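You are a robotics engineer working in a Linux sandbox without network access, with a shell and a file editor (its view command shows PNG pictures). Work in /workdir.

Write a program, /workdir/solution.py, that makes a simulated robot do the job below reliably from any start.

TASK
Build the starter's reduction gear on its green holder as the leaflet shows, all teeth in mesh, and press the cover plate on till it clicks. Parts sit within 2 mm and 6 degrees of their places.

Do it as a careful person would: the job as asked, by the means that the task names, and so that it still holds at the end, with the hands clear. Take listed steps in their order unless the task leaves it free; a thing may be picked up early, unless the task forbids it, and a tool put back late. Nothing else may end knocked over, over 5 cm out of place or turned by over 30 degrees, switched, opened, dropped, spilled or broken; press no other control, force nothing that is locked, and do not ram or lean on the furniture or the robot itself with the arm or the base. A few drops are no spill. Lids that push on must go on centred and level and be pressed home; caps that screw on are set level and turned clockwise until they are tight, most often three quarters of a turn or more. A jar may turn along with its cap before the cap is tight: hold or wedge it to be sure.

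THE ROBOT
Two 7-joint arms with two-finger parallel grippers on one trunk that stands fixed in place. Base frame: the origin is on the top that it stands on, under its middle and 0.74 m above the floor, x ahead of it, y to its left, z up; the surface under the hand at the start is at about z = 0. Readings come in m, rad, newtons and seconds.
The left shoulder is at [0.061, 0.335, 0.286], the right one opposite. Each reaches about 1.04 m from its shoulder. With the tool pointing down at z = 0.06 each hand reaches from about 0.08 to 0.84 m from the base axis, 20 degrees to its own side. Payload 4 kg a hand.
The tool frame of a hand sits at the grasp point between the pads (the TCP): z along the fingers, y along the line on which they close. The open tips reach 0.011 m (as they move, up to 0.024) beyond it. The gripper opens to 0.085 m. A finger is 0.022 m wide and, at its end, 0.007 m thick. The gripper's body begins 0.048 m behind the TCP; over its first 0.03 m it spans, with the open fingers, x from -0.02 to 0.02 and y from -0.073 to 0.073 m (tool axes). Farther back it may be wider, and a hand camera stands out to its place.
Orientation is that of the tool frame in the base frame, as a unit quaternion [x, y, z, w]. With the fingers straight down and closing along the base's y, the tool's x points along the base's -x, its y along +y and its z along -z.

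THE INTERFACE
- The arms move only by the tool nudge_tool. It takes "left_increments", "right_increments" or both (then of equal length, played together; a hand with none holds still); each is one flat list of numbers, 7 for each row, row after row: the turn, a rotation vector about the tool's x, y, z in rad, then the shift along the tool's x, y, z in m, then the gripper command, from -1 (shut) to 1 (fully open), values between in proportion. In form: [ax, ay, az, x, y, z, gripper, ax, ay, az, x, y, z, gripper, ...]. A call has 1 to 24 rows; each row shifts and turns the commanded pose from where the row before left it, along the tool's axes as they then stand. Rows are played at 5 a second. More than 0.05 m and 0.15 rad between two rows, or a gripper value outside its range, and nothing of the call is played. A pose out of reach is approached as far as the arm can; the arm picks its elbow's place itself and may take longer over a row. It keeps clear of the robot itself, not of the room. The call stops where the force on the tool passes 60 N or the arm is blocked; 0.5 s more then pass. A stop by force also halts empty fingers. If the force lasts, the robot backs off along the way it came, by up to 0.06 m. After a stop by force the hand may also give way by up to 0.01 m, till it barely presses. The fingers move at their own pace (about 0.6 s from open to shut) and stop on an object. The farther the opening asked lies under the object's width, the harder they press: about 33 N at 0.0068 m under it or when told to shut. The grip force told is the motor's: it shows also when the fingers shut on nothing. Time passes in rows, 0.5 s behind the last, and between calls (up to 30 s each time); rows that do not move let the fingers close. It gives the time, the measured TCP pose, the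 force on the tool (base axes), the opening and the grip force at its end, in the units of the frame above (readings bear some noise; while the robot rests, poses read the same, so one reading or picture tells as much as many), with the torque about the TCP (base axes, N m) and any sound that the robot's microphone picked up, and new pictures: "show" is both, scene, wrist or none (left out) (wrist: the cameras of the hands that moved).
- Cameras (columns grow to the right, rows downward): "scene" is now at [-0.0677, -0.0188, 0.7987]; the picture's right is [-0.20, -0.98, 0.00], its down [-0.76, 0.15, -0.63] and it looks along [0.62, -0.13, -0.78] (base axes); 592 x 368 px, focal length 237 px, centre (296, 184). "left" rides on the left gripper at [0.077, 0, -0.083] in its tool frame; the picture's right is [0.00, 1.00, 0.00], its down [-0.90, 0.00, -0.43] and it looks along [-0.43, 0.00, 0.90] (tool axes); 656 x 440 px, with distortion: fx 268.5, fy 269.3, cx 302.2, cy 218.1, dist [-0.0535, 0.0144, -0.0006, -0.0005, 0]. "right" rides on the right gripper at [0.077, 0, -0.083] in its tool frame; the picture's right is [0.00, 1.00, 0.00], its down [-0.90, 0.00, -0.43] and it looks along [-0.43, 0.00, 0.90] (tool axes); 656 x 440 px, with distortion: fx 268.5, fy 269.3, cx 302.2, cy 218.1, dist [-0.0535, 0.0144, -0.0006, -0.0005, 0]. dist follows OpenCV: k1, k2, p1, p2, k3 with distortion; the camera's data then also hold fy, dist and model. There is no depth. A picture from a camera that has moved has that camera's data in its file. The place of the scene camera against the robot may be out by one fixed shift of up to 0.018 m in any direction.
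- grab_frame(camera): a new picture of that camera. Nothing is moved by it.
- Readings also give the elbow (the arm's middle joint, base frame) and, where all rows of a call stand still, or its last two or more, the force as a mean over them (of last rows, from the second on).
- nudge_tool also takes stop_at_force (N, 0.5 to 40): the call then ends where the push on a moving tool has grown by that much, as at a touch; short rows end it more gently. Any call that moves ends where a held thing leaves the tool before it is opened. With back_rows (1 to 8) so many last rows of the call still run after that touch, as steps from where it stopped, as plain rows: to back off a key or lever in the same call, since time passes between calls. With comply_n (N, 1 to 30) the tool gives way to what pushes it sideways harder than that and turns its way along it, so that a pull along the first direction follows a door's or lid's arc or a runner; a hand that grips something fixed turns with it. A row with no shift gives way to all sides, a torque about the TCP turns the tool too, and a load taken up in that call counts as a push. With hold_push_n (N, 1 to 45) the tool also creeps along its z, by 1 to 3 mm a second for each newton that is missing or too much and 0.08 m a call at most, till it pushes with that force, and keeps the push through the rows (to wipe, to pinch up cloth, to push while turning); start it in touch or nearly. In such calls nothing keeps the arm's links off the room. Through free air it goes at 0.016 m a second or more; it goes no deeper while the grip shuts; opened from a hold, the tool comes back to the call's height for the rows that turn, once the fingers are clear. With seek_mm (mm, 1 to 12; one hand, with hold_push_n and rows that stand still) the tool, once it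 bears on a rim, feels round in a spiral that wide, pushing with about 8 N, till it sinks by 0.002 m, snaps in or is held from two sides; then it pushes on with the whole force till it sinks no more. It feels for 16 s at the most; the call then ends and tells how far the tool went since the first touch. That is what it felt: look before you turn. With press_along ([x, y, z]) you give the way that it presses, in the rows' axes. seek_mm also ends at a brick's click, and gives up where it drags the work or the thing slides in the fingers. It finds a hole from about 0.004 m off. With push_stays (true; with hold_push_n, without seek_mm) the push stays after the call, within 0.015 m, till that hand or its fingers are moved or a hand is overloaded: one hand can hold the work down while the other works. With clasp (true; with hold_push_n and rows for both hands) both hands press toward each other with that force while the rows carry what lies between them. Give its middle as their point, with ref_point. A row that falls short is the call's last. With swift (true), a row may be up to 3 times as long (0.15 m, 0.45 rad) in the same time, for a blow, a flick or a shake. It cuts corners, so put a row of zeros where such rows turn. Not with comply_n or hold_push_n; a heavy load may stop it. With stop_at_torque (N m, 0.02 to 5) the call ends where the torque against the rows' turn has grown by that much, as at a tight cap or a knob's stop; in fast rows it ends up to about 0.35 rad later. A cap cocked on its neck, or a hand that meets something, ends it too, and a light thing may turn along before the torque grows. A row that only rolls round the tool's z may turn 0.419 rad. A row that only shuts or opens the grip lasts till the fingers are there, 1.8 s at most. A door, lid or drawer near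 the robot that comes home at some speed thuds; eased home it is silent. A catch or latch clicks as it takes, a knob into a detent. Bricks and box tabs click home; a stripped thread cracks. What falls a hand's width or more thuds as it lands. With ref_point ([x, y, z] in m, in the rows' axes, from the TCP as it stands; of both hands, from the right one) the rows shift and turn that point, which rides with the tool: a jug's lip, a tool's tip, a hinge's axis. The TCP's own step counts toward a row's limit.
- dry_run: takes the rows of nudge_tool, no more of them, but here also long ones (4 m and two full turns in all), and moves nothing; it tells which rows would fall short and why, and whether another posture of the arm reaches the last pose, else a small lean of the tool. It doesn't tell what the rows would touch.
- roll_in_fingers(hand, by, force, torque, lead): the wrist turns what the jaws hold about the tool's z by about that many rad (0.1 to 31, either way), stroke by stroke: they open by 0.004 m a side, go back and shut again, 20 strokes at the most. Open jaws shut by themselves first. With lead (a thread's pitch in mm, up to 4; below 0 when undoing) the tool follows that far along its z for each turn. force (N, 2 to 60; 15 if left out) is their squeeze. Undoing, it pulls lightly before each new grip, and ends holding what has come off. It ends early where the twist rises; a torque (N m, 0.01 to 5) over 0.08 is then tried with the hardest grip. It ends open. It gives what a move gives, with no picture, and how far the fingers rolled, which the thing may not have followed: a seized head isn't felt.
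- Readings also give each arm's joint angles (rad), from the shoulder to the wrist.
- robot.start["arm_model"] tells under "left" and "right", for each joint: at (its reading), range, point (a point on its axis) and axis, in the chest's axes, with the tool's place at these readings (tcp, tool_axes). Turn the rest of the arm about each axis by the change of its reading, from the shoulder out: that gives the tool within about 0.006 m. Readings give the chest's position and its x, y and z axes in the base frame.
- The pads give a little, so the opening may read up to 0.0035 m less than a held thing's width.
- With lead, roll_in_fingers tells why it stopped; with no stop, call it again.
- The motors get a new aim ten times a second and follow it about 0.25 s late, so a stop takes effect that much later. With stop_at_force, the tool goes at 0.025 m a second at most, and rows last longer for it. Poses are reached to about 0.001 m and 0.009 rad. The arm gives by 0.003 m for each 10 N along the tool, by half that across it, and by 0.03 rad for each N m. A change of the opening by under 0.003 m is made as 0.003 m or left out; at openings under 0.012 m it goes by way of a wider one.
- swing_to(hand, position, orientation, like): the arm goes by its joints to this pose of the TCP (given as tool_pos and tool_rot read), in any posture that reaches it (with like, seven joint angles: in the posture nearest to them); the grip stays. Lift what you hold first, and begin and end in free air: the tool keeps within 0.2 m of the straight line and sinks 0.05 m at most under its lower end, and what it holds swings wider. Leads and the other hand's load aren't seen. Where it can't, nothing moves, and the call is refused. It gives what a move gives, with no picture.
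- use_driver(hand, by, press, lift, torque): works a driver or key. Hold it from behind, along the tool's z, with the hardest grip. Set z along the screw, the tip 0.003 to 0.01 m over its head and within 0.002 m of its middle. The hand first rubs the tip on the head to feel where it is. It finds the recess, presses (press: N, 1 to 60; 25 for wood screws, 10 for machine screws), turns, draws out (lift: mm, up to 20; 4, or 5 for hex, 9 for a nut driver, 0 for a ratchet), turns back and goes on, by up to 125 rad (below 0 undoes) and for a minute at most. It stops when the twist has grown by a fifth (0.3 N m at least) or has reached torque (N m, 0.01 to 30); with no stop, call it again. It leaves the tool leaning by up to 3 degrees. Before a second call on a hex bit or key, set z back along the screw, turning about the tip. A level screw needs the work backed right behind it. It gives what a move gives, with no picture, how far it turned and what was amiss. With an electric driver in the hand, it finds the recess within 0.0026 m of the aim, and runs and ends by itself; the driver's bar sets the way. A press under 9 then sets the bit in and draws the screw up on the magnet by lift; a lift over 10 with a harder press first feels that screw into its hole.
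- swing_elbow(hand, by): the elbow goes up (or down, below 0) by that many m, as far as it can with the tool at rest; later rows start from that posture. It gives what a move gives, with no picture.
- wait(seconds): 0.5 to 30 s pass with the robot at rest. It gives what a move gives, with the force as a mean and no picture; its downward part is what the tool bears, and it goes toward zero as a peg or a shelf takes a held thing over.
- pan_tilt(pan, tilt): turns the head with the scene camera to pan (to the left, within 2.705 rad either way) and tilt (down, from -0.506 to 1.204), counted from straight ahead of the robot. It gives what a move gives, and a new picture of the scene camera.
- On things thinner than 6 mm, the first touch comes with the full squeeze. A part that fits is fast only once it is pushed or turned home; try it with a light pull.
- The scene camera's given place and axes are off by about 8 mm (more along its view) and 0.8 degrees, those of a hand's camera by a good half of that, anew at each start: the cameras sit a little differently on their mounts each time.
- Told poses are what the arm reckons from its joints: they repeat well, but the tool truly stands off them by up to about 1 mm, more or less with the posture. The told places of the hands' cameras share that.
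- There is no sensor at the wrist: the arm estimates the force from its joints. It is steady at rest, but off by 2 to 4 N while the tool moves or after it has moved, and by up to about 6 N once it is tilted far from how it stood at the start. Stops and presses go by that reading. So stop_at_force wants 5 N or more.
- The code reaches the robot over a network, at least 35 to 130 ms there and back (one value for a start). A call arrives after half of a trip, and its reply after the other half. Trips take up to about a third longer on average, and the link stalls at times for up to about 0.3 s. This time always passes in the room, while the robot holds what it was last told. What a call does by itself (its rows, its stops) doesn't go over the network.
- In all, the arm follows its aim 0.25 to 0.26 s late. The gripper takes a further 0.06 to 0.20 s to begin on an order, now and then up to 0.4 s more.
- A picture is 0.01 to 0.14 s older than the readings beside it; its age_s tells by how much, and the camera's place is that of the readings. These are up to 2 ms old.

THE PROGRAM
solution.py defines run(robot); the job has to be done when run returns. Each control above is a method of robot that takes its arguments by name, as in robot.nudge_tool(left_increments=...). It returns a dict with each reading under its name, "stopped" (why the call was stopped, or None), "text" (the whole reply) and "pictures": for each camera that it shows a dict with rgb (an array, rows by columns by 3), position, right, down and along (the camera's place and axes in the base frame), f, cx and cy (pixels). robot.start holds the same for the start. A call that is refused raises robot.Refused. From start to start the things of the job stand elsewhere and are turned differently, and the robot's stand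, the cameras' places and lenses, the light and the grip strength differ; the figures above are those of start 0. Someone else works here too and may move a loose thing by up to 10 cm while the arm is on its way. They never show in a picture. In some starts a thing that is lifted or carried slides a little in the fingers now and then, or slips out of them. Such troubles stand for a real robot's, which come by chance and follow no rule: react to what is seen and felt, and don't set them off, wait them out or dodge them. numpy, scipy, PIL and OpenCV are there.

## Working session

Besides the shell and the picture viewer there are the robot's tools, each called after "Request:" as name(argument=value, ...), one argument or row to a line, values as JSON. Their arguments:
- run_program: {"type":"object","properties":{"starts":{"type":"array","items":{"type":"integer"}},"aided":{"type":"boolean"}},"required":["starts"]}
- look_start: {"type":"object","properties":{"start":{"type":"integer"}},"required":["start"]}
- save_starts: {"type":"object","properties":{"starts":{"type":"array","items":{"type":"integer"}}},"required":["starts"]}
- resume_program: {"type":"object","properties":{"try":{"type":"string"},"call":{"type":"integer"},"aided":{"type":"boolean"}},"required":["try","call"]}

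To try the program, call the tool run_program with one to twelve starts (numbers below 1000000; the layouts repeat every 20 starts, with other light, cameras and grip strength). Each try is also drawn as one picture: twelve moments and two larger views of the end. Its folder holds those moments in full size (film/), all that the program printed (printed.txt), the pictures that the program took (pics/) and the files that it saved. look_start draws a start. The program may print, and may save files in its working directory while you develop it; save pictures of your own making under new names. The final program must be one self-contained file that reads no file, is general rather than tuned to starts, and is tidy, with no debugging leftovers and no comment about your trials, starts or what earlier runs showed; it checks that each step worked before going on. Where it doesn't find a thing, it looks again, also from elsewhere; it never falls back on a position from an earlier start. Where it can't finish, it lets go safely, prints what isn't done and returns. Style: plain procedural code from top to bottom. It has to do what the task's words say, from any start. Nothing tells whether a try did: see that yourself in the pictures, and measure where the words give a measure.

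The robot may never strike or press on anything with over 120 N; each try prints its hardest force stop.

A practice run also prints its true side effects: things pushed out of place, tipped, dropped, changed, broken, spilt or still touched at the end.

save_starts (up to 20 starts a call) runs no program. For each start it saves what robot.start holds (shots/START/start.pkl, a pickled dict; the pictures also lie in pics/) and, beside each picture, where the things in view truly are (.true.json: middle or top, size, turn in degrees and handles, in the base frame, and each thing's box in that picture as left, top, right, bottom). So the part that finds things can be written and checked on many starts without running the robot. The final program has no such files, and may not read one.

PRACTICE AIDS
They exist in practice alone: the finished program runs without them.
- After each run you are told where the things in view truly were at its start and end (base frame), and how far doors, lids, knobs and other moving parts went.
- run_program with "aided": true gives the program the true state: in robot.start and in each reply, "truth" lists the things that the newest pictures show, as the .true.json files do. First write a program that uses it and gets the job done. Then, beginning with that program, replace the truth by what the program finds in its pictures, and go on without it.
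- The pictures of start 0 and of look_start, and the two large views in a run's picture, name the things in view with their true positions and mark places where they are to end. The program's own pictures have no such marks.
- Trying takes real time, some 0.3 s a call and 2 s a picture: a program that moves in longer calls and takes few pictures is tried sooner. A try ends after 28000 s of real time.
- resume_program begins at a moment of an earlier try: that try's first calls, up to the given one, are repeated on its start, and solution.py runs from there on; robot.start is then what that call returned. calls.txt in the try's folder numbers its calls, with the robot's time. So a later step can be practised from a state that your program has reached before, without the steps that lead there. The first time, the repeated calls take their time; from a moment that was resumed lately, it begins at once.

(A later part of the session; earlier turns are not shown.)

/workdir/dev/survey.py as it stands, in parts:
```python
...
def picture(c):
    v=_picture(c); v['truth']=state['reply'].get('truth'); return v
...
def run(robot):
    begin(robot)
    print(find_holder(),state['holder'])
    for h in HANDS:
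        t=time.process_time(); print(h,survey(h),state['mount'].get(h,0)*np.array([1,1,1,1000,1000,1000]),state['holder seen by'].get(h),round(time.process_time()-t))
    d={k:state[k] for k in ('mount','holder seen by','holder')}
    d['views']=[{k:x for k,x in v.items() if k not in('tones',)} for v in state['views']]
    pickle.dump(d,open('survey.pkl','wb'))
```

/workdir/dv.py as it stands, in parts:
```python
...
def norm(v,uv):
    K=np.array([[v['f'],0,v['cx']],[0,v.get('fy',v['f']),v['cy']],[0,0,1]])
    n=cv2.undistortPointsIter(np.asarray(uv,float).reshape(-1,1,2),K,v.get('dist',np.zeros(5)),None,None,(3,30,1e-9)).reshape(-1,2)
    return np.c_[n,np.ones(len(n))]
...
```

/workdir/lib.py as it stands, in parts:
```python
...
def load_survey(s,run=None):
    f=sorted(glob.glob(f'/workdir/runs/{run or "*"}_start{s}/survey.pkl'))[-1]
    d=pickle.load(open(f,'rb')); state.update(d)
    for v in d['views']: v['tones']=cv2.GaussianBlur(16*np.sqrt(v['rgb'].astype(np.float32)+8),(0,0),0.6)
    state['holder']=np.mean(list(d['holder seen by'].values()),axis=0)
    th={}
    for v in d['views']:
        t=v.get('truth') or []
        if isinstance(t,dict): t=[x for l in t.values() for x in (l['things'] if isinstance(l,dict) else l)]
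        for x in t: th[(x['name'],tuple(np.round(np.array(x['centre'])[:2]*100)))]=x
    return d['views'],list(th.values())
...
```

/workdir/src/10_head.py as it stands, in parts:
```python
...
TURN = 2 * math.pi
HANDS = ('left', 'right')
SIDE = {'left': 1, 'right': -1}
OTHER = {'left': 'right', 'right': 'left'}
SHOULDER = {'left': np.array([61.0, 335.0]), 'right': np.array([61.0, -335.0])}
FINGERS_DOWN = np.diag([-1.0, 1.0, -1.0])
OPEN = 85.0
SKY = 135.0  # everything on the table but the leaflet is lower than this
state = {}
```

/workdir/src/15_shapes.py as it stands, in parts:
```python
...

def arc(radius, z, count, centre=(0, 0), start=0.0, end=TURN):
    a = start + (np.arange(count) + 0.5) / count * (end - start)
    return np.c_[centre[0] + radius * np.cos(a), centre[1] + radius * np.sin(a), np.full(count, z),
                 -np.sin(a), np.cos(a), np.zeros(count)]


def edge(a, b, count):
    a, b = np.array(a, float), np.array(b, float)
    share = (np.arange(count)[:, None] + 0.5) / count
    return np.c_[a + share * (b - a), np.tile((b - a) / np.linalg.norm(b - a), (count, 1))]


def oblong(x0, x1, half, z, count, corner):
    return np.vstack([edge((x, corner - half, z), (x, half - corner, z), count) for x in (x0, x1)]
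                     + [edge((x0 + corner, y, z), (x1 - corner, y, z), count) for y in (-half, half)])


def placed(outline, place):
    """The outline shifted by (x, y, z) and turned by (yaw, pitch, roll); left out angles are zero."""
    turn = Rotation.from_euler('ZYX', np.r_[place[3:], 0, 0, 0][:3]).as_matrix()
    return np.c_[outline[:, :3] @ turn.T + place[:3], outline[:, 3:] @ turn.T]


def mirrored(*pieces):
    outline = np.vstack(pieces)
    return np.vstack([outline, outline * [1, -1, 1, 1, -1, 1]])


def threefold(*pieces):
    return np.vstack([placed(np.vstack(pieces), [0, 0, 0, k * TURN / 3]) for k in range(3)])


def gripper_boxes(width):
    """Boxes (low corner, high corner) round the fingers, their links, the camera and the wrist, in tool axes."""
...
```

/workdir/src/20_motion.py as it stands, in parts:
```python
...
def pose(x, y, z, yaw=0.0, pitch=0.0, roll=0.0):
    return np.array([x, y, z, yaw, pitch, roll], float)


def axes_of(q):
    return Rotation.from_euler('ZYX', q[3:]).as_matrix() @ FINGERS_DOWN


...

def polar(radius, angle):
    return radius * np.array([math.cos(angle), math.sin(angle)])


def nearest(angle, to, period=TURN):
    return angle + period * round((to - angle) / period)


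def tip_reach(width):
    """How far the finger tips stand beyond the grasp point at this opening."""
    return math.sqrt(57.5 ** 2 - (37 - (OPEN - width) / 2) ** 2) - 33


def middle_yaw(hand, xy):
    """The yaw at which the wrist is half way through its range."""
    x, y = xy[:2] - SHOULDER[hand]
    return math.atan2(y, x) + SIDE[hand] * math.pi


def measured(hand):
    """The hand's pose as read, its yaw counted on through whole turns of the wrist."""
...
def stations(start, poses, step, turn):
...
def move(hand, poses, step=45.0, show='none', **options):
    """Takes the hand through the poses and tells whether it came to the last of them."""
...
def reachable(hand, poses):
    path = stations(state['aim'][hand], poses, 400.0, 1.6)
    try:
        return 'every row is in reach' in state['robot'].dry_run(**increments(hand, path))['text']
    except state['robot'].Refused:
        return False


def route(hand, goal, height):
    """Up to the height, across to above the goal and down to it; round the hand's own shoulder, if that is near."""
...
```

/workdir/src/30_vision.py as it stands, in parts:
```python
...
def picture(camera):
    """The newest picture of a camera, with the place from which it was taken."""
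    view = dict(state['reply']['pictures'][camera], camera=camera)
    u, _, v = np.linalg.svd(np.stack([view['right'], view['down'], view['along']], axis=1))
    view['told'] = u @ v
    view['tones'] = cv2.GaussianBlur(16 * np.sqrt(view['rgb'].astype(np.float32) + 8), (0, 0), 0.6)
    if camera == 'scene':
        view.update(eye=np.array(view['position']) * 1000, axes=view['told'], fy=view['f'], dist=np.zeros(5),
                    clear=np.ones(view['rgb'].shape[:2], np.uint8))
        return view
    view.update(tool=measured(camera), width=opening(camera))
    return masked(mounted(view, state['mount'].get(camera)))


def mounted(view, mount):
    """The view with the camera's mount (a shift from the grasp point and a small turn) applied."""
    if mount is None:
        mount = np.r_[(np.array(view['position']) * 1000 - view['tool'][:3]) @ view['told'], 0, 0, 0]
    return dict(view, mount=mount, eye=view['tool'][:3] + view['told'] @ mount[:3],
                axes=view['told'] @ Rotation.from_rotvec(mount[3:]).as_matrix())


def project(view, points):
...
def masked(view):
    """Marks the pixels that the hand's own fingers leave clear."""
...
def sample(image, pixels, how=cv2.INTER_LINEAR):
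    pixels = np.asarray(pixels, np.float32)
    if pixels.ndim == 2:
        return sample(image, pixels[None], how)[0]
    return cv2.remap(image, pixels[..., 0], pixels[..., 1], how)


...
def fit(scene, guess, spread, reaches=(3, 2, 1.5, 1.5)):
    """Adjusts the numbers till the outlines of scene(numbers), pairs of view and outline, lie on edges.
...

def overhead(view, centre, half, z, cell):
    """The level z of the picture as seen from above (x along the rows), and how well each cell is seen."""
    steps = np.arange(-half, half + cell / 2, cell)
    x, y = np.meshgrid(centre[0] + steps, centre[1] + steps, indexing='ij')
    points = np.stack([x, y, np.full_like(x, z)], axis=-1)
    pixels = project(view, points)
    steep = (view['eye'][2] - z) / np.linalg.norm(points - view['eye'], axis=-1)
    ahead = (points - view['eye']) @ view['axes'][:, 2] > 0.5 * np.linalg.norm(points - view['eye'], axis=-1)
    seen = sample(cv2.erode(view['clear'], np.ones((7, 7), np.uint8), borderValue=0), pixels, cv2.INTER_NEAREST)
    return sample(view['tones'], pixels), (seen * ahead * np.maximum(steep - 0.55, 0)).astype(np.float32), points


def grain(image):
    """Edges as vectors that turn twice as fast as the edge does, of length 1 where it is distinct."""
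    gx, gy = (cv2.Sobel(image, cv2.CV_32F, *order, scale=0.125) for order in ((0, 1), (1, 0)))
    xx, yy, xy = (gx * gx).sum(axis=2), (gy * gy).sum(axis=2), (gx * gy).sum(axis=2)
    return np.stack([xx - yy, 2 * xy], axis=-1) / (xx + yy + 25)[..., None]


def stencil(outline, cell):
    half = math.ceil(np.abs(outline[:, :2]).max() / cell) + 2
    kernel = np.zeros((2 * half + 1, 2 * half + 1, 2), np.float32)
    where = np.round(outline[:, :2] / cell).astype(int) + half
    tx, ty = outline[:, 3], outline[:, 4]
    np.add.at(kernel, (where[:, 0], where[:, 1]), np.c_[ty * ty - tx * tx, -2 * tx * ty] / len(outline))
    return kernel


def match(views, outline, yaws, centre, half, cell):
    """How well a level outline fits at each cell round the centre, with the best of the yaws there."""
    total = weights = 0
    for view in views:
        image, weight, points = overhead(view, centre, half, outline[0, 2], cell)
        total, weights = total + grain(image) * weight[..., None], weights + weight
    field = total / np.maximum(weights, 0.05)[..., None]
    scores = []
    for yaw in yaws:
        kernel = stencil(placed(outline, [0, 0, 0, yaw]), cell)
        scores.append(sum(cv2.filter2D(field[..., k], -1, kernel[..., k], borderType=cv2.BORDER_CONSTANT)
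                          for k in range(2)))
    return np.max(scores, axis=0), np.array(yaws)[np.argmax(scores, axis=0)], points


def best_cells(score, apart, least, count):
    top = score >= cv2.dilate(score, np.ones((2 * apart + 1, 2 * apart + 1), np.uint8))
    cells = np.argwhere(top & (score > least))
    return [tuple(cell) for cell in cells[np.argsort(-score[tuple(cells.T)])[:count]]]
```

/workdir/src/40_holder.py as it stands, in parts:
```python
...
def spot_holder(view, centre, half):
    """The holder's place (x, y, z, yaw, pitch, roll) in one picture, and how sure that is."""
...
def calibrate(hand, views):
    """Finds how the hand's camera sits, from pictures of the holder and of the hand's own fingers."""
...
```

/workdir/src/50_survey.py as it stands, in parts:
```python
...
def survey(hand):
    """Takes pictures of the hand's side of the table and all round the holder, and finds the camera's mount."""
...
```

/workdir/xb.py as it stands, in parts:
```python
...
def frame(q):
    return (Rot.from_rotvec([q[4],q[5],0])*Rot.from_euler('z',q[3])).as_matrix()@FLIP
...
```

View /workdir/pics/s.png

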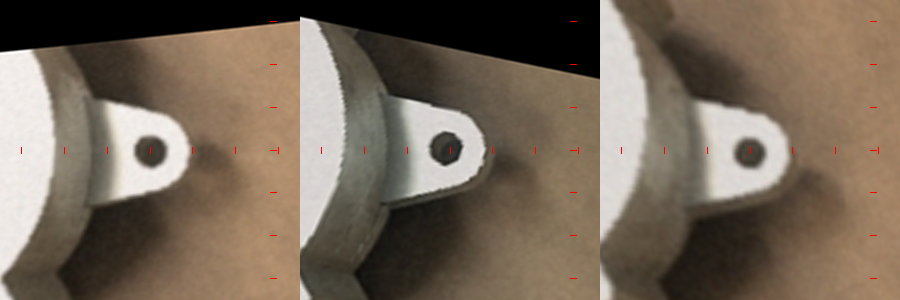

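```bash
cd /workdir && cat > src/17_parts.py <<'E'
# ---------------------------------------------------------------- the parts
# A tint is a range of (warmth, greenness, lightness), each counted from that of the table.

GREY = (-0.8, -0.1, -0.25), (-0.17, 0.08, 2.0)
DARK = (-0.8, -0.1, -3.0), (-0.08, 0.08, -0.2)
BRONZE = (0.08, -0.02, -0.6), (0.9, 0.14, 1.0)
YELLOW = (-0.35, 0.07, -0.2), (0.9, 0.35, 2.0)

POCKET = mirrored(edge((47.3, 0, 44), (47.3, 6.6, 44), 3), edge((51.05, 0, 44), (51.05, 9, 44), 4),
                  edge((39.6, 8.3, 44), (46.3, 8.3, 44), 3), edge((42, 12.14, 44), (49, 12.14, 44), 4),
                  arc(42.05, 44, 12, start=0.33, end=TURN / 6), arc(35.4, 44, 12, start=0.16, end=TURN / 6))
CASE_RIM = placed(threefold(POCKET), [0, 0, 0, TURN / 2])
EAR = np.vstack([arc(3.8, 22, 14, (56, 0)), arc(9, 22, 16, (56, 0), -1.3, 1.3),
                 mirrored(edge((49, 10.8, 22), (58, 8.8, 22), 6))])
PINS = threefold(arc(2.4, 80, 10, (18.75, 0)))
RING = threefold(mirrored(arc(35, 14, 14, start=0.14, end=TURN / 6), edge((36, 3, 14), (45, 3, 14), 7),
                          edge((46, 0, 14), (46, 2, 14), 2)))


def form(kind, outline, period, tint, level, face, around, body, grips, origin=(0, 0, 0), tilts=0.001):
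    """One way in which a part rests on the table, in axes of its own that stand level on the table.

    period: the turn after which it looks the same; level, face, around: the height and the radii at
    which its tint is, and is not, to be seen; body: upright cylinders (x, radius, top) that hold it;
    grips: (x, y, z, yaw, width) for the finger tips; origin: the place of the part's own axes.
    """
    return {'kind': kind, 'outline': np.vstack(outline), 'period': period, 'tint': tint, 'level': level, 'face': face,
            'around': around, 'body': body, 'grips': grips, 'origin': origin, 'tilts': tilts}


def all_round(z, width, count=18):
    return [(0, 0, z, k * TURN / count, width) for k in range(count)]


FORMS = [
    form('case', [CASE_RIM, EAR, arc(14, 22, 30)], TURN, GREY, 44, (24, 38.5), 70, [(0, 51, 44), (56, 9, 22)],
         [(*polar(37.8, k * TURN / 3 + by), 33, k * TURN / 3 + by + side * TURN / 4, 8.0)
          for k in range(3) for by in (-0.3, 0, 0.3) for side in (-1, 1)]),
    form('carrier', [arc(25.6, 66, 70), arc(3.3, 66, 12), PINS], TURN / 3, GREY, 66, (10, 22), 36, [(0, 26, 80)],
         all_round(58.5, 51.5), tilts=0.1),
    form('carrier', [mirrored(edge((-47, 6, 6), (2, 6, 22), 20)), edge((-50.5, -5, 11), (-50.5, 5, 11), 4),
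                     *(placed(arc(25.6, z, 30, start=1.4, end=4.9), [-49, 0, 5.7, 0, 1.25]) for z in (60, 66))],
         TURN, GREY, 22, (1, 4), 62, [(-35, 14, 19), (12, 26, 50)], [], origin=(-49, 0, 5.7, 0, 1.25)),
    form('damper', [oblong(-4, 4, 8, 14, 8, 0.8)], TURN / 2, DARK, 12, (1, 3), 15, [(0, 8, 14)],
         [(0, 0, 8.5, side * TURN / 4, 8.0) for side in (-1, 1)]),
    form('ring', [RING], TURN / 3, GREY, 14, (32,), 19, [(0, 46, 14)], all_round(8.5, 70.0, 6)),
    form('bush', [arc(5.5, 11.5, 28), arc(3.2, 12, 16)], 0, BRONZE, 11, (4.4,), 10, [(0, 6, 12)], all_round(7, 11.0)),
    form('planet', [arc(5.6, 12, 36)], 0, GREY, 12, (7.5, 9.5), 18, [(0, 13, 12)], all_round(7, 24.2)),
    form('sun', [arc(5.6, 101, 36)], 0, GREY, 101, (2, 4), 15, [(0, 9, 101)], all_round(84, 11.6)),
    form('cover', [arc(42, 3, 80), arc(8, 13, 24)], 0, YELLOW, 4, (22, 36), 50, [(0, 42, 13)], all_round(5, 32.0))]


E
python - <<'E'
s=open('/workdir/src/30_vision.py').read()
s=s.replace('''def overhead(view, centre, half, z, cell):
    """The level z of the picture as seen''','''def overhead(view, centre, half, z, cell, layer='tones'):
    """The level z of the picture as seen''')
s=s.replace("return sample(view['tones'], pixels), (seen","return sample(view[layer], pixels), (seen")
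s=s.replace('''    return masked(mounted(view, state['mount'].get(camera)))
''','''    return tinted(masked(mounted(view, state['mount'].get(camera))))
''')
s=s.replace('''def grain(image):''','''def tinted(view):
    """Adds each pixel's warmth, greenness and lightness, counted from those of the table."""
    red, green, blue = np.moveaxis(2 * np.log(view['tones']), -1, 0)
    tints = np.stack([red - blue, green - (red + blue) / 2, green], axis=-1)
    image, weight, _ = overhead(dict(view, tints=tints), view['eye'], 250, 0, 6, 'tints')
    table = image[(weight > 0) & (image[..., 0] > 0.15) & (image[..., 0] < 0.72) & (image[..., 1] < 0.1)]
    return dict(view, tints=tints - (np.median(table, axis=0) if len(table) else np.float32([0.43, 0.03, 10.4])))


def grain(image):''')
open('/workdir/src/30_vision.py','w').write(s)
s=open('/workdir/lib.py').read()
s=s.replace("    state['holder']=np.mean(list","    d['views'][:]=[tinted(v) for v in d['views']]\n    state['holder']=np.mean(list")
open('/workdir/lib.py','w').write(s)
s=open('/workdir/dev/survey.py').read()
s=s.replace("not in('tones',)","not in('tones','tints')")
open('/workdir/dev/survey.py','w').write(s)
E
cat > src/45_search.py <<'E'
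# ---------------------------------------------------------------- finding parts in pictures

def patches(shape, views, centre, half):
    """Places where the form's tint lies as it would on the part, each with how much so, the likeliest first."""
    cell = 1.5 if half < 200 else 2.0
    total = weights = 0
    for view in views:
        mask = cv2.inRange(view['tints'], *shape['tint']).astype(np.float32) / 255
        image, weight, points = overhead(dict(view, mask=mask), centre, half, shape['level'], cell, 'mask')
        total, weights = total + image * weight ** 2, weights + weight ** 2
    share = total / np.maximum(weights, 0.002)
    face, around = (cv2.filter2D(share, -1, stencil(np.vstack([arc(r, 0, 90) for r in radii]), cell)[..., 2])
                    for radii in (shape['face'], [shape['around']]))
    score = face - around
    return [(score[cell], points[cell][:2]) for cell in best_cells(score, round(shape['around'] / cell), 0.2, 12)]


def sharpest(views, point):
    """The view that shows the point best, or None."""
    seeing = [view for view in views if overhead(view, point, 12, point[2], 12)[1].min() > 0]
    return min(seeing, key=lambda view: view['eye'][2] + 2 * np.linalg.norm(view['eye'][:2] - point[:2]), default=None)


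def flattened(outline, view, near, level):
    """The outline, if it stood near that place, as the view throws it on the level."""
    scale = (view['eye'][2] - level) / (view['eye'][2] - outline[:, 2:3])
    under = view['eye'][:2] - near[:2]
    return np.c_[under + (outline[:, :2] - under) * scale, np.full(len(outline), level), outline[:, 3:]]


def refine(shape, views, place, spread=3.0):
    loose = [spread, spread, 0.01 + 20 * shape['tilts'], 0.1, shape['tilts'], shape['tilts']]
    return fit(lambda place: [(view, placed(shape['outline'], place)) for view in views], place, loose)


def pin_down(shape, view, near, floor):
    """The form's place close to a point, and how well its outline fits there."""
    cell = 0.5 if shape['around'] < 30 else 1.0
    image, _, points = overhead(view, near, shape['around'] + 30, shape['level'] + floor, cell)
    field, best = grain(image), (-1, None)
    inner = np.linalg.norm(points[..., :2] - near, axis=-1) < 5 + shape['around'] / 5
    for yaw in np.arange(0, shape['period'] or 1e-3, min(0.12, 2 * cell / shape['around'])):
        score = response(field, flattened(placed(shape['outline'], [0, 0, floor, yaw]), view, near,
                                          shape['level'] + floor), cell) * inner
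        if score.max() > best[0]:
            best = score.max(), pose(*points[np.unravel_index(np.argmax(score), score.shape)][:2], floor, yaw)
    return refine(shape, [view], best[1])


def search(kind, views, centre, half):
    """Parts of the kind that the views may show, as (how sure, form, place), the surest first."""
    found = []
    for shape in FORMS:
        if shape['kind'] != kind:
            continue
        for share, near in patches(shape, views, centre, half):
            view = sharpest(views, np.r_[near, shape['level']])
            if view and on_table(near):
                place, sure = pin_down(shape, view, near, floor_of(view['camera']))
                found.append((share, sure, shape, place))
    return sorted(found, key=lambda item: -item[0]*item[1])


def floor_of(hand):
    return state['holder seen by'].get(hand, state['holder'])[2]


def on_table(xy):
    out = xy - state['holder'][:2]
    return np.linalg.norm(out) > 56 and -480 < out @ polar(1, state['holder'][3]) < 400


E
python - <<'E'
s=open('/workdir/src/30_vision.py').read()
a=s.index('def stencil('); b=s.index('def best_cells')
s=s[:a]+'''def stencil(outline, cell):
    """The outline drawn on cells, in three layers: the two of its grain, and the plain count."""
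    half = math.ceil(np.abs(outline[:, :2]).max() / cell) + 2
    kernel = np.zeros((2 * half + 1, 2 * half + 1, 3), np.float32)
    where = np.round(outline[:, :2] / cell).astype(int) + half
    tx, ty = outline[:, 3], outline[:, 4]
    np.add.at(kernel, (where[:, 0], where[:, 1]), np.c_[ty * ty - tx * tx, -2 * tx * ty, np.ones(len(outline))])
    return kernel / len(outline)


def response(field, outline, cell):
    kernel = stencil(outline, cell)
    return sum(cv2.filter2D(field[..., k], -1, kernel[..., k], borderType=cv2.BORDER_CONSTANT) for k in range(2))


def match(views, outline, yaws, centre, half, cell):
    """How well a level outline fits at each cell round the centre, with the best of the yaws there."""
    total = weights = 0
    for view in views:
        image, weight, points = overhead(view, centre, half, outline[0, 2], cell)
        total, weights = total + grain(image) * weight[..., None], weights + weight
    field = total / np.maximum(weights, 0.05)[..., None]
    scores = [response(field, placed(outline, [0, 0, 0, yaw]), cell) for yaw in yaws]
    return np.max(scores, axis=0), np.array(yaws)[np.argmax(scores, axis=0)], points


'''+s[b:]
open('/workdir/src/30_vision.py','w').write(s)
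E
cat > t4.py <<'E'
from lib import *
NAME={'case':'gear case','carrier':'planet carrier','damper':'gear damper','ring':'ring gear','bush':'planet bush','planet':'planet gear','sun':'sun gear','cover':'cover plate'}
for s in map(int,sys.argv[2:]):
    V,T=load_survey(s); t0=time.time(); print('==',s)
    for kind in (NAME if sys.argv[1]=='all' else sys.argv[1].split(',')):
        out=[]
        for share,sure,shape,p in search(kind,V,(280,0),500)[:6]:
            d,t=min(((np.linalg.norm(np.array(t['centre'][:2])*1000-p[:2]),t) for t in T),key=lambda x:x[0])
            tag='*' if t['name']==NAME[kind] and d<15 else (t['name'][-7:] if d<40 else str(p[:2].astype(int)))
            out.append(f"{share:.2f}/{sure:.2f}{'L' if len(shape['origin'])>3 else ''}{tag}")
        print(' ',kind,' '.join(out))
    print(round(time.time()-t0),'s')
E
python t4.py all 0 8 18
```

```text
Traceback (most recent call last):
  File "/workdir/t4.py", line 1, in <module>
    from lib import *
  File "/workdir/lib.py", line 2, in <module>
    for _f in sorted(glob.glob('/workdir/src/[0-9]*.py')): exec(compile(open(_f).read(),_f,'exec'))
                                                           ~~~~^^^^^^^^^^^^^^^^^^^^^^^^^^^^^^^^^^^^
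  File "/workdir/src/17_parts.py", line 37, in <module>
    [(*polar(37.8, k * TURN / 3 + by), 33, k * TURN / 3 + by + side * TURN / 4, 8.0)
       ^^^^^
NameError: name 'polar' is not defined
```

```bash
cd /workdir && python - <<'E'
s=open('src/20_motion.py').read()
a=s.index('def polar('); b=s.index('def tip_reach')
blk=s[a:b]; s=s[:a]+s[b:]
open('src/20_motion.py','w').write(s)
s=open('src/15_shapes.py').read()
s=s.replace('def arc(',blk+'def arc(',1)
open('src/15_shapes.py','w').write(s)
E
python t4.py all 0 8 18
```

```text
== 0
  case 0.97/0.86* 0.77/0.29[  94 -300] 0.44/0.39[707 185] 0.77/0.22[ 99 318] 0.48/0.32[ 574 -178] 0.59/0.26[537 -61]
  carrier 1.00/0.92* 0.83/0.51L[ 515 -187] 0.87/0.43L[15 41] 0.82/0.45L[-111   36] 1.00/0.32Lcarrier 0.84/0.33L[ 11 -42]
  damper 0.92/0.88* 0.99/0.73nal cap 0.95/0.74* 0.95/0.72* 0.86/0.72[753 -49] 0.85/0.60[ 736 -343]
  ring 0.92/0.90* 0.75/0.41[596  39] 0.36/0.75[689  77] 0.47/0.38[569 168] 0.50/0.36[ 554 -137] 0.46/0.35[678 -61]
  bush 0.78/0.89* 0.75/0.92* 0.74/0.87* 0.61/0.68nal nut 0.53/0.28un gear 0.52/0.24carrier
  planet 0.82/1.00* 0.78/0.97* 0.78/0.97* 0.64/0.65gulator 0.48/0.67[ 533 -126] 0.49/0.55[541 206]
  sun 0.95/0.83* 0.92/0.68[-66 -35] 0.65/0.59[459 486] 0.65/0.57[ 533 -119] 0.77/0.48[-4 22] 0.68/0.53[522  24]
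  cover 1.00/0.97* 0.46/0.31[ 564 -141] 0.35/0.36[642  36] 0.21/0.32[575 168]
59 s
== 8
  case 0.98/0.77* 0.64/0.27[-79 359] 0.70/0.24[  88 -322] 0.75/0.22[ 89 325] 0.53/0.30[ 7 13] 0.51/0.28[ 532 -171]
  carrier 0.96/0.61L* 0.80/0.56L[473 193] 0.88/0.46L[16 41] 0.85/0.42L[ 478 -182] 0.83/0.36L[ -80 -438] 0.81/0.34L[253  59]
  damper 0.98/0.91* 0.99/0.77* 0.98/0.73* 1.00/0.61nal cap 0.91/0.49[ 679 -390] 0.82/0.53et gear
  ring 0.99/0.85* 0.84/0.29leaflet 0.53/0.41[ 525 -128] 0.43/0.51[ 550 -126] 0.58/0.33[508 170] 0.40/0.41[646 -50]
  bush 0.89/0.90* 0.67/0.85* 0.47/0.89* 0.40/0.64nal nut 0.46/0.53[546 185] 0.37/0.48[ 516 -123]
  planet 0.85/0.99* 0.79/0.97* 0.81/0.90* 0.78/0.62gulator 0.63/0.43[529 175] 0.54/0.47[ 482 -124]
  sun 0.94/0.86* 0.76/0.62[ 487 -103] 0.62/0.61[460 141] 0.61/0.61[469  34] 0.63/0.33[  61 -258] 0.66/0.30d cover
  cover 0.75/0.95* 0.50/0.41[ 538 -131] 0.27/0.41[649 217] 0.31/0.36[547 172] 0.32/0.33leaflet
64 s
== 18
  case 0.96/0.92* 0.75/0.25[ 86 306] 0.48/0.34[690 -39] 0.46/0.32[578  42] 0.53/0.26[491  12] 0.57/0.23[ 379 -102]
  carrier 0.99/0.83* 1.00/0.49L[781 407] 0.77/0.53L[580  71] 0.99/0.36L[665 354] 0.87/0.37Lar case 0.99/0.31Lgulator
  damper 0.95/0.79* 0.95/0.78* 0.94/0.79* 0.89/0.77[ 518 -266] 1.00/0.66nal cap 0.82/0.66et gear
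  ring 0.96/0.85* 0.79/0.33leaflet 0.41/0.36[457 -74] 0.51/0.29[ 346 -183] 0.45/0.31[661  -3] 0.43/0.33[ 475 -188]
  bush 0.88/0.84* 0.75/0.79* 0.65/0.88* 0.41/0.75[ 619 -106] 0.47/0.34un gear 0.64/0.18[715 201]
  planet 0.83/0.98* 0.81/0.99* 0.74/0.99* 0.67/0.84gulator 0.70/0.69[782 410] 0.55/0.56[698 386]
  sun 0.92/0.81[590 364] 0.94/0.70[658 505] 0.88/0.73* 0.72/0.80[705 380] 0.72/0.72[742 397] 0.92/0.50[653 351]
  cover 1.00/0.97* 1.00/0.97* 0.33/0.49leaflet 0.37/0.35[ 344 -186] 0.26/0.35[564  23] 0.21/0.40[ 495 -233]
56 s
```

```bash
cd /workdir
python - <<'E'
s=open('src/15_shapes.py').read()
a=s.index('def placed('); b=s.index('def mirrored')
s=s[:a]+'''def frame(place):
    """The matrix of a shift by (x, y, z) and a turn by (yaw, pitch, roll); left out angles are zero."""
    matrix = np.eye(4)
    matrix[:3, :3] = Rotation.from_euler('ZYX', np.r_[place[3:], 0, 0, 0][:3]).as_matrix()
    matrix[:3, 3] = place[:3]
    return matrix


def place_of(matrix):
    return np.r_[matrix[:3, 3], Rotation.from_matrix(matrix[:3, :3]).as_euler('ZYX')]


def moved(points, matrix):
    return points @ matrix[:3, :3].T + matrix[:3, 3]


def placed(outline, place):
    matrix = frame(place)
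    return np.c_[moved(outline[:, :3], matrix), outline[:, 3:] @ matrix[:3, :3].T]


def walls(outline, bottom=0, step=6):
    """Points on the upright faces that go down from the outline."""
    return np.array([(x, y, z) for x, y, top in outline[:, :3]
                     for z in np.linspace(bottom, top, math.ceil((top - bottom) / step) + 1)])


'''+s[b:]
open('src/15_shapes.py','w').write(s)
E
cat > src/17_parts.py <<'E'
# ---------------------------------------------------------------- the parts
# A tint is a range of (warmth, greenness, lightness), each counted from that of the table.

GREY = (-0.8, -0.1, -0.25), (-0.17, 0.08, 2.0)
DARK = (-0.8, -0.1, -3.0), (-0.08, 0.08, -0.2)
BROWN = (0.08, -0.02, -0.6), (0.9, 0.14, 1.0)
YELLOW = (-0.35, 0.07, -0.2), (0.9, 0.35, 2.0)

POCKET = mirrored(edge((47.3, 0, 44), (47.3, 6.6, 44), 3), edge((51.05, 0, 44), (51.05, 9, 44), 4),
                  edge((39.6, 8.3, 44), (46.3, 8.3, 44), 3), edge((42, 12.14, 44), (49, 12.14, 44), 4),
                  arc(42.05, 44, 12, start=0.33, end=TURN / 6), arc(35.4, 44, 12, start=0.16, end=TURN / 6))
CASE_RIM = placed(threefold(POCKET), [0, 0, 0, TURN / 2])
EAR = np.vstack([arc(3.8, 22, 14, (56, 0)), arc(9, 22, 16, (56, 0), -1.3, 1.3),
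                 mirrored(edge((49, 10.8, 22), (58, 8.8, 22), 6))])
RING = threefold(mirrored(arc(35, 14, 14, start=0.14, end=TURN / 6), edge((36, 3, 14), (45, 3, 14), 7),
                          edge((46, 0, 14), (46, 2, 14), 2)))
BUSH = np.vstack([arc(5.5, 11.5, 28), arc(3.2, 12, 16)])
PIN = arc(2.4, 80, 12, (18.75, 0))

# Points on each thing's surface, in the axes in which it stands at the start.
BODY = {'case': walls(np.vstack([CASE_RIM[::2], EAR[::3]])),
        'carrier': np.vstack([walls(arc(26, 66, 30), 60), walls(arc(6, 60, 6)), walls(threefold(PIN[::3]), 66)]),
        'damper': walls(oblong(-4, 4, 8, 14, 3, 0)),
        'ring': walls(RING[::2]),
        'bush': walls(arc(5.5, 12, 8)),
        'planet': walls(arc(12.5, 12, 16)),
        'sun': np.vstack([walls(arc(6, 101, 8), 59), walls(arc(9, 76, 10), 63)]),
        'cover': walls(np.vstack([arc(42, 3, 48), arc(16, 13, 18)])),
        'block': walls(oblong(-64.5, 64.5, 29.5, 63, 20, 0)),
        'holder': walls(np.vstack([oblong(-50, 75, 60, 8, 18, 0), arc(30, 62, 30), arc(6, 80, 6, (56, 0))])),
        'leaflet': np.array([(0.7 * z, y, z) for y in range(-220, 221, 11) for z in range(0, 271, 9)]),
        'wall': np.array([(400, y, z) for y in range(-900, 901, 36) for z in range(0, 750, 36)])}

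# In the order of the leaflet. count: how many there are; seat: the height of the part's axes when it is home;
# entry: how far above that it first meets the others; top, tips: where, and how far open, the fingers press it home.
PARTS = {'case': {'count': 1, 'seat': 48, 'entry': 18, 'top': 92, 'tips': 70},
         'carrier': {'count': 1, 'seat': 11, 'entry': 60, 'top': 77, 'tips': 0},
         'damper': {'count': 3, 'seat': 78, 'entry': 14, 'top': 92, 'tips': 0},
         'ring': {'count': 1, 'seat': 78, 'entry': 14, 'top': 92, 'tips': 58},
         'bush': {'count': 3, 'seat': 77, 'entry': 14, 'top': 91.5, 'tips': 0},
         'planet': {'count': 3, 'seat': 77, 'entry': 15, 'top': 91.5, 'tips': 0},
         'sun': {'count': 1, 'seat': 14, 'entry': 13, 'top': 115, 'tips': 0},
         'cover': {'count': 1, 'seat': 92, 'entry': 24, 'top': 104, 'tips': 18}}


def form(kind, outline, period, tint, level, face, around, grips=(), width=0.0, bite=0.0, origin=(0, 0, 0), tilt=0.001):
    """One way in which a thing rests, in axes that stand level on the table.

    period: the turn after which it looks the same; level, face, around: the height and the radii at which its tint
    is, and is not, to be seen; grips: (x, y, z, yaw) where the fingers take it, at this width and with their tips
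    this far (bite) beyond; origin: the place of the axes in which it stands; tilt: how far it may lean.
    """
    return {'kind': kind, 'outline': np.vstack(outline), 'period': period, 'tint': tint, 'level': level, 'face': face,
            'around': around, 'grips': grips, 'width': width, 'bite': bite, 'origin': origin, 'tilt': tilt}


def all_round(z, count=18, first=0.0):
    return [(0, 0, z, first + k * TURN / count) for k in range(count)]


WALL_GRIPS = [(*polar(37.8, k * TURN / 3 + by), 44, k * TURN / 3 + by + side * TURN / 4)
              for k in range(3) for by in (-0.3, 0, 0.3) for side in (-1, 1)]
CARRIER_LIES = (-49, 0, 5.7, 0, 1.25)
FORMS = [
    form('case', [CASE_RIM, EAR, arc(14, 22, 30)], TURN, GREY, 44, (24, 38.5), 70, WALL_GRIPS, 8.0, 11),
    form('carrier', [arc(25.6, 66, 70), arc(3.3, 66, 12), threefold(PIN)], TURN / 3, GREY, 66, (10, 22), 36,
         all_round(63), 51.6, 4.5, tilt=0.1),
    form('carrier', [mirrored(edge((-47, 6, 6), (2, 6, 22), 20)), edge((-50.5, -5, 11), (-50.5, 5, 11), 4),
                     *(placed(arc(25.6, z, 30, start=1.4, end=4.9), CARRIER_LIES) for z in (60, 66))],
         TURN, GREY, 22, (1, 4), 62, [(10.8, 0, 25.6, yaw) for yaw in (0, TURN / 2)], 51.6, 8, CARRIER_LIES),
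    form('damper', [oblong(-4, 4, 8, 14, 8, 0.8)], TURN / 2, DARK, 12, (1, 3), 15, all_round(14, 2, TURN / 4), 8.2, 5.5),
    form('ring', [RING], TURN / 3, GREY, 14, (32,), 19, all_round(14, 6), 70.3, 5.5),
    form('bush', [BUSH], 0, BROWN, 11, (4.4,), 10, all_round(12), 11.0, 4.8),
    form('planet', [arc(5.6, 12, 36)], 0, GREY, 12, (7.5, 9.5), 18, all_round(12), 24.3, 4.8),
    form('sun', [arc(5.6, 101, 36)], 0, GREY, 101, (2, 4), 15, all_round(101), 11.7, 16),
    form('cover', [arc(42, 3, 80), arc(8, 13, 24)], 0, YELLOW, 4, (22, 36), 50, all_round(13), 32.0, 7.5),
    form('block', [oblong(-64.5, 64.5, 29.5, 63, 30, 3)], TURN / 2, BROWN, 63, (8, 22), 75)]
STANDING = {shape['kind']: shape for shape in reversed(FORMS)}


E
cat > src/35_room.py <<'E'
# ---------------------------------------------------------------- keeping clear of things

def surface(thing):
    return moved(BODY[thing['form']['kind']], frame(thing['place']) @ frame(thing['form']['origin']))


def obstacles(but=None):
    fixed = [moved(BODY[name], frame(state[at])) for name, at in
             (('holder', 'holder'), ('wall', 'holder'), ('leaflet', 'leaflet'))]
    return np.vstack(fixed + [surface(thing) for thing in state['loose'] + state['built'] if thing is not but])


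def hand_points(q, width):
    corners = [(box[i, 0], box[j, 1], box[k, 2]) for box in gripper_boxes(width) for i, j, k in np.ndindex(2, 2, 2)]
    return np.array(corners) @ axes_of(q).T + q[:3]


def room(poses, width, points, load=None):
    """The least gap between the points and the hand, with the points of its load, at any of the poses."""
    boxes = gripper_boxes(width)
    if load is not None:
        load = load @ FINGERS_DOWN
        boxes = np.concatenate([boxes, [[load.min(axis=0), load.max(axis=0)]]])
    least = 100.0
    for q in poses:
        near = (points[np.linalg.norm(points[:, :2] - q[:2], axis=1) < 150 + 330 * np.hypot(*q[4:])] - q[:3]) @ axes_of(q)
        gaps = np.maximum(np.maximum(boxes[:, :1] - near, near - boxes[:, 1:]), 0)
        least = min(least, np.linalg.norm(gaps, axis=2).min(initial=100), 10 * hand_points(q, width)[:, 2].min() - 10)
    return least


def load_points():
    """The held part's surface in the hand's axes, or None."""
    return state['held'] and surface(state['held'])


def wound(hand, q):
    return np.r_[q[:3], nearest(q[3], middle_yaw(hand, q)), q[4:]]


def strain(hand, q):
    """How awkward the pose is for the arm: 0 in the middle of its range, 10 or more beyond it."""
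    wrist = q[:3] - 310 * axes_of(q)[:, 2]
    stretch = np.linalg.norm(wrist - np.r_[SHOULDER[hand], 286])
    twist = abs(q[3] - middle_yaw(hand, q))
    if not 225 < stretch < 740 or twist > 3.0:
        return 10.0
    return max(0, 300 - stretch) / 40 + max(0, stretch - 600) / 60 + 2 * max(0, twist - 1.9) + 0.05 * twist


def go(hand, goal, height=SKY, but=None, show='none'):
    """Takes the hand to the goal by way of that height, if the way is free and in reach."""
    way = route(hand, goal, height)
    if strain(hand, goal) >= 10:
        return False
    free = room(stations(way[0], way[1:], 30, 0.3), state['width'][hand], obstacles(but), load_points()) > 1
    return free and reachable(hand, way) and move(hand, way, show=show)


def park(hand):
    """Swings the arm as far to its own side as there is room."""
    for turn in np.arange(TURN / 4, -1.6, -0.3):
        xy = SHOULDER[hand] + polar(280, state['holder'][3] + SIDE[hand] * turn)
        if go(hand, pose(*xy, 330, middle_yaw(hand, xy) - SIDE[hand] * 1.9), 330):
            return


def take_turn(hand):
    """Gets the other arm out of the way of this one."""
    if state['at work'] != hand:
        park(OTHER[hand])
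    state['at work'] = hand


E
cat > src/45_search.py <<'E'
# ---------------------------------------------------------------- finding things in pictures

def tint_share(views, tint, centre, half, z, cell):
    """For each cell of the level round the centre: how much the views agree that it has the tint."""
    total = weights = 0
    for view in views:
        mask = cv2.inRange(view['tints'], *tint).astype(np.float32) / 255
        image, weight, points = overhead(dict(view, mask=mask), centre, half, z, cell, 'mask')
        total, weights = total + image * weight ** 2, weights + weight ** 2
    return total / np.maximum(weights, 0.002), points


def along(share, outline, cell):
    return cv2.filter2D(share, -1, stencil(outline, cell)[..., 2], borderType=cv2.BORDER_CONSTANT)


def find_leaflet(views):
    """The middle of the leaflet's foot: a long line, white behind it and not before it."""
    share, points = tint_share(views, GREY, by_holder(190, 0), 340, 0, 2.5)
    near = np.linalg.norm(points[..., :2] - by_holder(190, 0), axis=-1) < 120
    best = 0.5
    for yaw in state['holder'][3] + np.arange(-0.2, 0.2, 0.02):
        behind, before = (along(share, placed(edge((x, -210, 0), (x, 210, 0), 200), [0, 0, 0, yaw]), 2.5) for x in (4, -4))
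        score = (behind - before) * near
        if score.max() > best:
            best = score.max()
            state['leaflet'] = np.r_[points[np.unravel_index(np.argmax(score), score.shape)], yaw]


def may_stand(shape, xy):
    """Whether such a thing could be at this spot: off the holder and the leaflet, and the sun only in its block."""
    x, y, _ = moved(np.r_[xy, 0], np.linalg.inv(frame(state['leaflet'])))
    blocks = [np.linalg.norm(thing['place'][:2] - xy) for thing in state['loose'] if thing['form']['kind'] == 'block']
    if shape is STANDING['sun'] and min(blocks, default=0) > 160:
        return False
    return np.linalg.norm(xy - state['holder'][:2]) > 54 and x < (0 if abs(y) < 230 else 150)


def patches(shape, views, centre, half):
    """Spots where the form's tint lies as it would on the thing, each with how much so, the likeliest first."""
    cell = 1.5 if half < 200 else 2.0
    share, points = tint_share(views, shape['tint'], centre, half, shape['level'], cell)
    face = along(share, np.vstack([arc(radius, 0, 90) for radius in shape['face']]), cell)
    score = face - along(share, arc(shape['around'], 0, 90), cell)
    cells = best_cells(score, round(min(shape['around'], 30) / cell), 0.3, 80)
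    return [(score[cell], points[cell][:2]) for cell in cells if may_stand(shape, points[cell][:2])][:10]


def sharpest(views, point):
    """The view that shows the point best, or None."""
    seeing = [view for view in views if overhead(view, point, 12, point[2], 12)[1].min() > 0]
    return min(seeing, key=lambda view: view['eye'][2] + 2 * np.linalg.norm(view['eye'][:2] - point[:2]), default=None)


def flattened(outline, view, near, level):
    """The outline, if it stood near that spot, as the view throws it on the level."""
    scale = (view['eye'][2] - level) / (view['eye'][2] - outline[:, 2:3])
    under = view['eye'][:2] - near[:2]
    return np.c_[under + (outline[:, :2] - under) * scale, np.full(len(outline), level), outline[:, 3:]]


def refine(shape, views, place):
    spread = [3, 3, 0.2 + 20 * shape['tilt'], 0.1, shape['tilt'], shape['tilt']]
    return fit(lambda place: [(view, placed(shape['outline'], place)) for view in views], place, spread)


def pin_down(shape, view, near):
    """The form's place close to a spot, and how well its outline fits there."""
    floor, size = floor_of(view['camera']), np.abs(shape['outline'][:, :2]).max()
    cell, slack = min(max(size / 35, 0.5), 1.5), 5 + size / 3
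    image, _, points = overhead(view, near, 1.3 * size + slack, shape['level'] + floor, cell)
    field, inner = grain(image), np.linalg.norm(points[..., :2] - near, axis=-1) < slack
    best, place = -1, None
    for yaw in np.arange(0, shape['period'] or 0.01, min(0.12, 2 * cell / size)):
        outline = flattened(placed(shape['outline'], [0, 0, floor, yaw]), view, near, shape['level'] + floor)
        score = response(field, outline, cell) * inner
        if score.max() > best:
            best, place = score.max(), pose(*points[np.unravel_index(np.argmax(score), score.shape)][:2], floor, yaw)
    return refine(shape, [view], place)


def search(kind, views, centre, half):
    """The things of this kind that the views show round the centre, the surest first."""
    found = []
    for shape in FORMS:
        for share, near in patches(shape, views, centre, half) if shape['kind'] == kind else ():
            view = sharpest(views, np.r_[near, shape['level']])
            if view and sum(thing['sure'] > 0.7 for thing in found) < PARTS.get(kind, {'count': 1})['count']:
                place, sure = pin_down(shape, view, near)
                found.append({'form': shape, 'place': place, 'sure': sure * min(1, share / 0.75) ** 0.5})
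    found.sort(key=lambda thing: -thing['sure'])
    return [thing for k, thing in enumerate(found) if thing['sure'] > 0.45 and not listed(thing, found[:k])]


def listed(thing, things):
    return any(np.linalg.norm(other['place'][:2] - thing['place'][:2]) < 11 for other in things)


def tooth_angle(view, place):
    """The direction of one of a planet's 18 teeth."""
    circles = np.stack([placed(arc(radius, 11.5, 180), np.r_[place[:3], 0])[:, :3] for radius in (10.4, 10.9, 11.4)])
    shade = sample(view['tones'], project(view, circles), cv2.INTER_CUBIC)[..., 2].mean(axis=0)
    return np.angle(np.sum(shade * np.exp(18j * (np.arange(180) + 0.5) * TURN / 180))) / 18


E
cat > src/50_survey.py <<'E'
# ---------------------------------------------------------------- looking about

def by_holder(x, y):
    return moved(np.array([x, y, 0]), frame(state['holder']))[:2]


def floor_of(hand):
    """The table's height as this hand reckons it."""
    return state['holder seen by'].get(hand, state['holder'])[2]


def camera_over(xy, z, yaw):
    """The pose at this height that brings the hand's camera right over the point."""
    return pose(*(xy[:2] + polar(77, yaw)), z, yaw)


def look(hand, q, height=SKY):
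    """The picture that the hand's camera takes at the pose, or None if it doesn't get there."""
    return picture(hand) if go(hand, q, height, show='wrist') else None


def look_down(hand, xy, yaw, z=SKY):
    """A picture of the spot from as nearly straight above as the hand can, best at this yaw."""
    for back, up in ((0, 0), (-40, 0), (50, 0), (-40, 70), (100, 40), (160, 90)):
        for turn in (0, 0.5, -0.5, 1.1, -1.1, 1.8, -1.8, 2.6, -2.6):
            q = wound(hand, camera_over(xy[:2] - polar(back, yaw + turn), z + up, yaw + turn))
            view = strain(hand, q) < 2.2 and look(hand, q, z)
            if view:
                return view
    return None


def find_holder():
    """Looks for the holder in the pictures at hand, then with the head turned this way and that."""
    views = [picture(camera) for camera in state['reply']['pictures']]
    for pan in (0.0, 0.6, -0.6, None):
        place, sure = max((spot_holder(view, (320, 0), 400) for view in views), key=lambda found: found[1])
        if sure > 0.5:
            state['holder'] = np.r_[place[:2], 0, nearest(place[3], 0)]
            state['leaflet'] = np.r_[by_holder(150, 0), state['holder'][2:]]
            return True
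        if pan is not None:
            state['reply'] = state['robot'].pan_tilt(pan=pan, tilt=1.0)
            views = [picture('scene')]
    return False


def survey(hand):
    """Pictures all round the holder and of the hand's side of the table. The first also show the camera's mount."""
    side, middle = SIDE[hand], middle_yaw(hand, state['holder'])
    take_turn(hand)
    views = []
    for turn, z, back in ((-2.3, 265, 30), (-1.5, 140, 0), (-0.8, 265, -30), (0.0, 140, 60), (0.8, 265, 30),
                          (1.6, 140, 0), (2.3, 265, -30)):
        yaw = middle + side * turn
        views.append(look(hand, camera_over(state['holder'][:2] - polar(back, yaw), z, yaw)))
    if hand not in state['mount'] and calibrate(hand, [view for view in views if view]):
        state['holder'] = state['holder seen by'][hand]
    for q in (pose(190, side * 90, 265, side * 2.6), pose(340, side * 330, 265, side * 2.7),
              camera_over(by_holder(40, side * 280), 265, state['holder'][3] + side * TURN / 4)):
        views.append(look(hand, wound(hand, q), 265))
    return [mounted(view, state['mount'][hand]) for view in views if view and hand in state['mount']]


def take_stock():
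    """Looks over the whole table and lists the loose things on it."""
    views = [view for hand in sorted(HANDS, key=lambda hand: hand != state['at work']) for view in survey(hand)]
    if not views:
        return
    find_leaflet(views)
    state['loose'] = search('block', views, by_holder(-80, 0), 500)[:1]
    for kind, part in PARTS.items():
        if built(kind) < part['count']:
            state['loose'] += search(kind, views, by_holder(-80, 0), 500)


def built(kind):
    return sum(thing['form']['kind'] == kind for thing in state['built'])


E
cat > src/90_run.py <<'E'
def begin(robot):
    state.clear()
    state.update({'robot': robot, 'reply': robot.start, 'heard': '', 'mount': {}, 'holder seen by': {}, 'at work': None,
                  'loose': [], 'built': [], 'held': None})
    state['aim'] = {hand: measured(hand) for hand in HANDS}
    state['width'] = {hand: OPEN for hand in HANDS}


E
cat > t4.py <<'E'
from lib import *
NAME={'block':'wooden shaft block','case':'gear case','carrier':'planet carrier','damper':'gear damper','ring':'ring gear','bush':'planet bush','planet':'planet gear','sun':'sun gear','cover':'cover plate'}
for s in map(int,sys.argv[2:]):
    V,T=load_survey(s); t0=time.time(); state['loose']=[]; state['leaflet']=np.r_[by_holder(150,0),state['holder'][2:]]
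    find_leaflet(V); L=[t for t in T if t['name']=='gear leaflet'][0]
    line=f"{s} leaflet {moved(np.array(L['centre'])*1000,np.linalg.inv(frame(state['leaflet'])))[:2].round()} {math.degrees(state['leaflet'][3])-L['yaw']-90:.0f}"
    for kind in (NAME if sys.argv[1]=='all' else sys.argv[1].split(',')):
        out=[]; F=search(kind,V,by_holder(-80,0),500); state['loose']+=F[:1]
        for f in F:
            p=f['place']
            d,t=min(((np.linalg.norm(np.array(t['centre'][:2])*1000-p[:2]),t) for t in T),key=lambda x:x[0])
            tag='*' if t['name']==NAME[kind] and d<15 else (t['name'][-7:] if d<40 else str(p[:2].astype(int)))
            out.append(f"{f['sure']*100:.0f}{'L' if len(f['form']['origin'])>3 else ''}{tag}")
        line+=f" |{kind} "+' '.join(out)
    print(line,round(time.time()-t0),'s',flush=True)
E
(python t4.py all 0 8 18 9 14 > /tmp/a.txt 2>&1 & python t4.py all 15 17 12 2 > /tmp/b.txt 2>&1; wait); cat /tmp/a.txt /tmp/b.txt
```

```text
0 leaflet [95.  1.] -0 |block 99* |case 86* |carrier 90* |damper 88* 74* 74* 69nal cap |ring 90* |bush 89* 88* 87* |planet 100* 97* 96* |sun 81* |cover 97* 16 s
8 leaflet [94. -2.] -0 |block 48* |case 77* |carrier 60L* |damper 90* 78* 72* 63nal cap |ring 88* |bush 90* 79* 72* |planet 99* 96* 86* |sun 86* |cover 95* 19 s
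18 leaflet [94. 26.] -1 |block  |case 93* |carrier 81* |damper 79[706 597] |ring 91* |bush 85* 85* 84* |planet 99* 99* 98* |sun 81[590 364] |cover 97* 11 s
9 leaflet [97. -1.] 0 |block 51[646 442] 47t block |case 87* |carrier 83* |damper 83* 78* 77* 61nal cap |ring 95* |bush 96* 85* 76* |planet 99* 98* 98* |sun  |cover 99* 14 s
14 leaflet [94. 10.] 0 |block 46t block |case 76* |carrier 83* |damper 79* 78* 76* 67nal cap |ring 94* |bush 79* 73* |planet 100* 99* 96* 69gulator |sun 77* 62un gear |cover 97* 12 s
15 leaflet [95.  1.] 0 |block 79* |case 87* |carrier 81* |damper 89* 78* 68* 68nal cap 63et gear 62et gear 62[ 115 -351] 61[  67 -379] 56[ 109 -327] |ring 91* |bush 78* 67* 56nal nut 52* |planet 95* 95* 76gulator 59* |sun 66* 50[499 204] |cover 97* 15 s
17 leaflet [97. -2.] 0 |block 95* |case 90* |carrier 63L* |damper 77* 76* 72* 67nal cap |ring 95* |bush 95* 75nal nut 67* 65* |planet 98* 90* 81gulator 62* |sun 77* |cover 96* 17 s
12 leaflet [95. 26.] 0 |block 94* |case 93* |carrier 88* |damper 94* 93* 81* 67[163 394] |ring 93* |bush 95* 93* 93* |planet 100* 92* 71gulator |sun 83* |cover 88* 12 s
2 leaflet [94.  1.] -1 |block 91* |case 92* |carrier 78* |damper 81* 77* 72* 68nal cap |ring 94* |bush 88* 82* 75* 50ar case |planet 99* 98* 97* |sun 77* |cover 86* 11 s
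```

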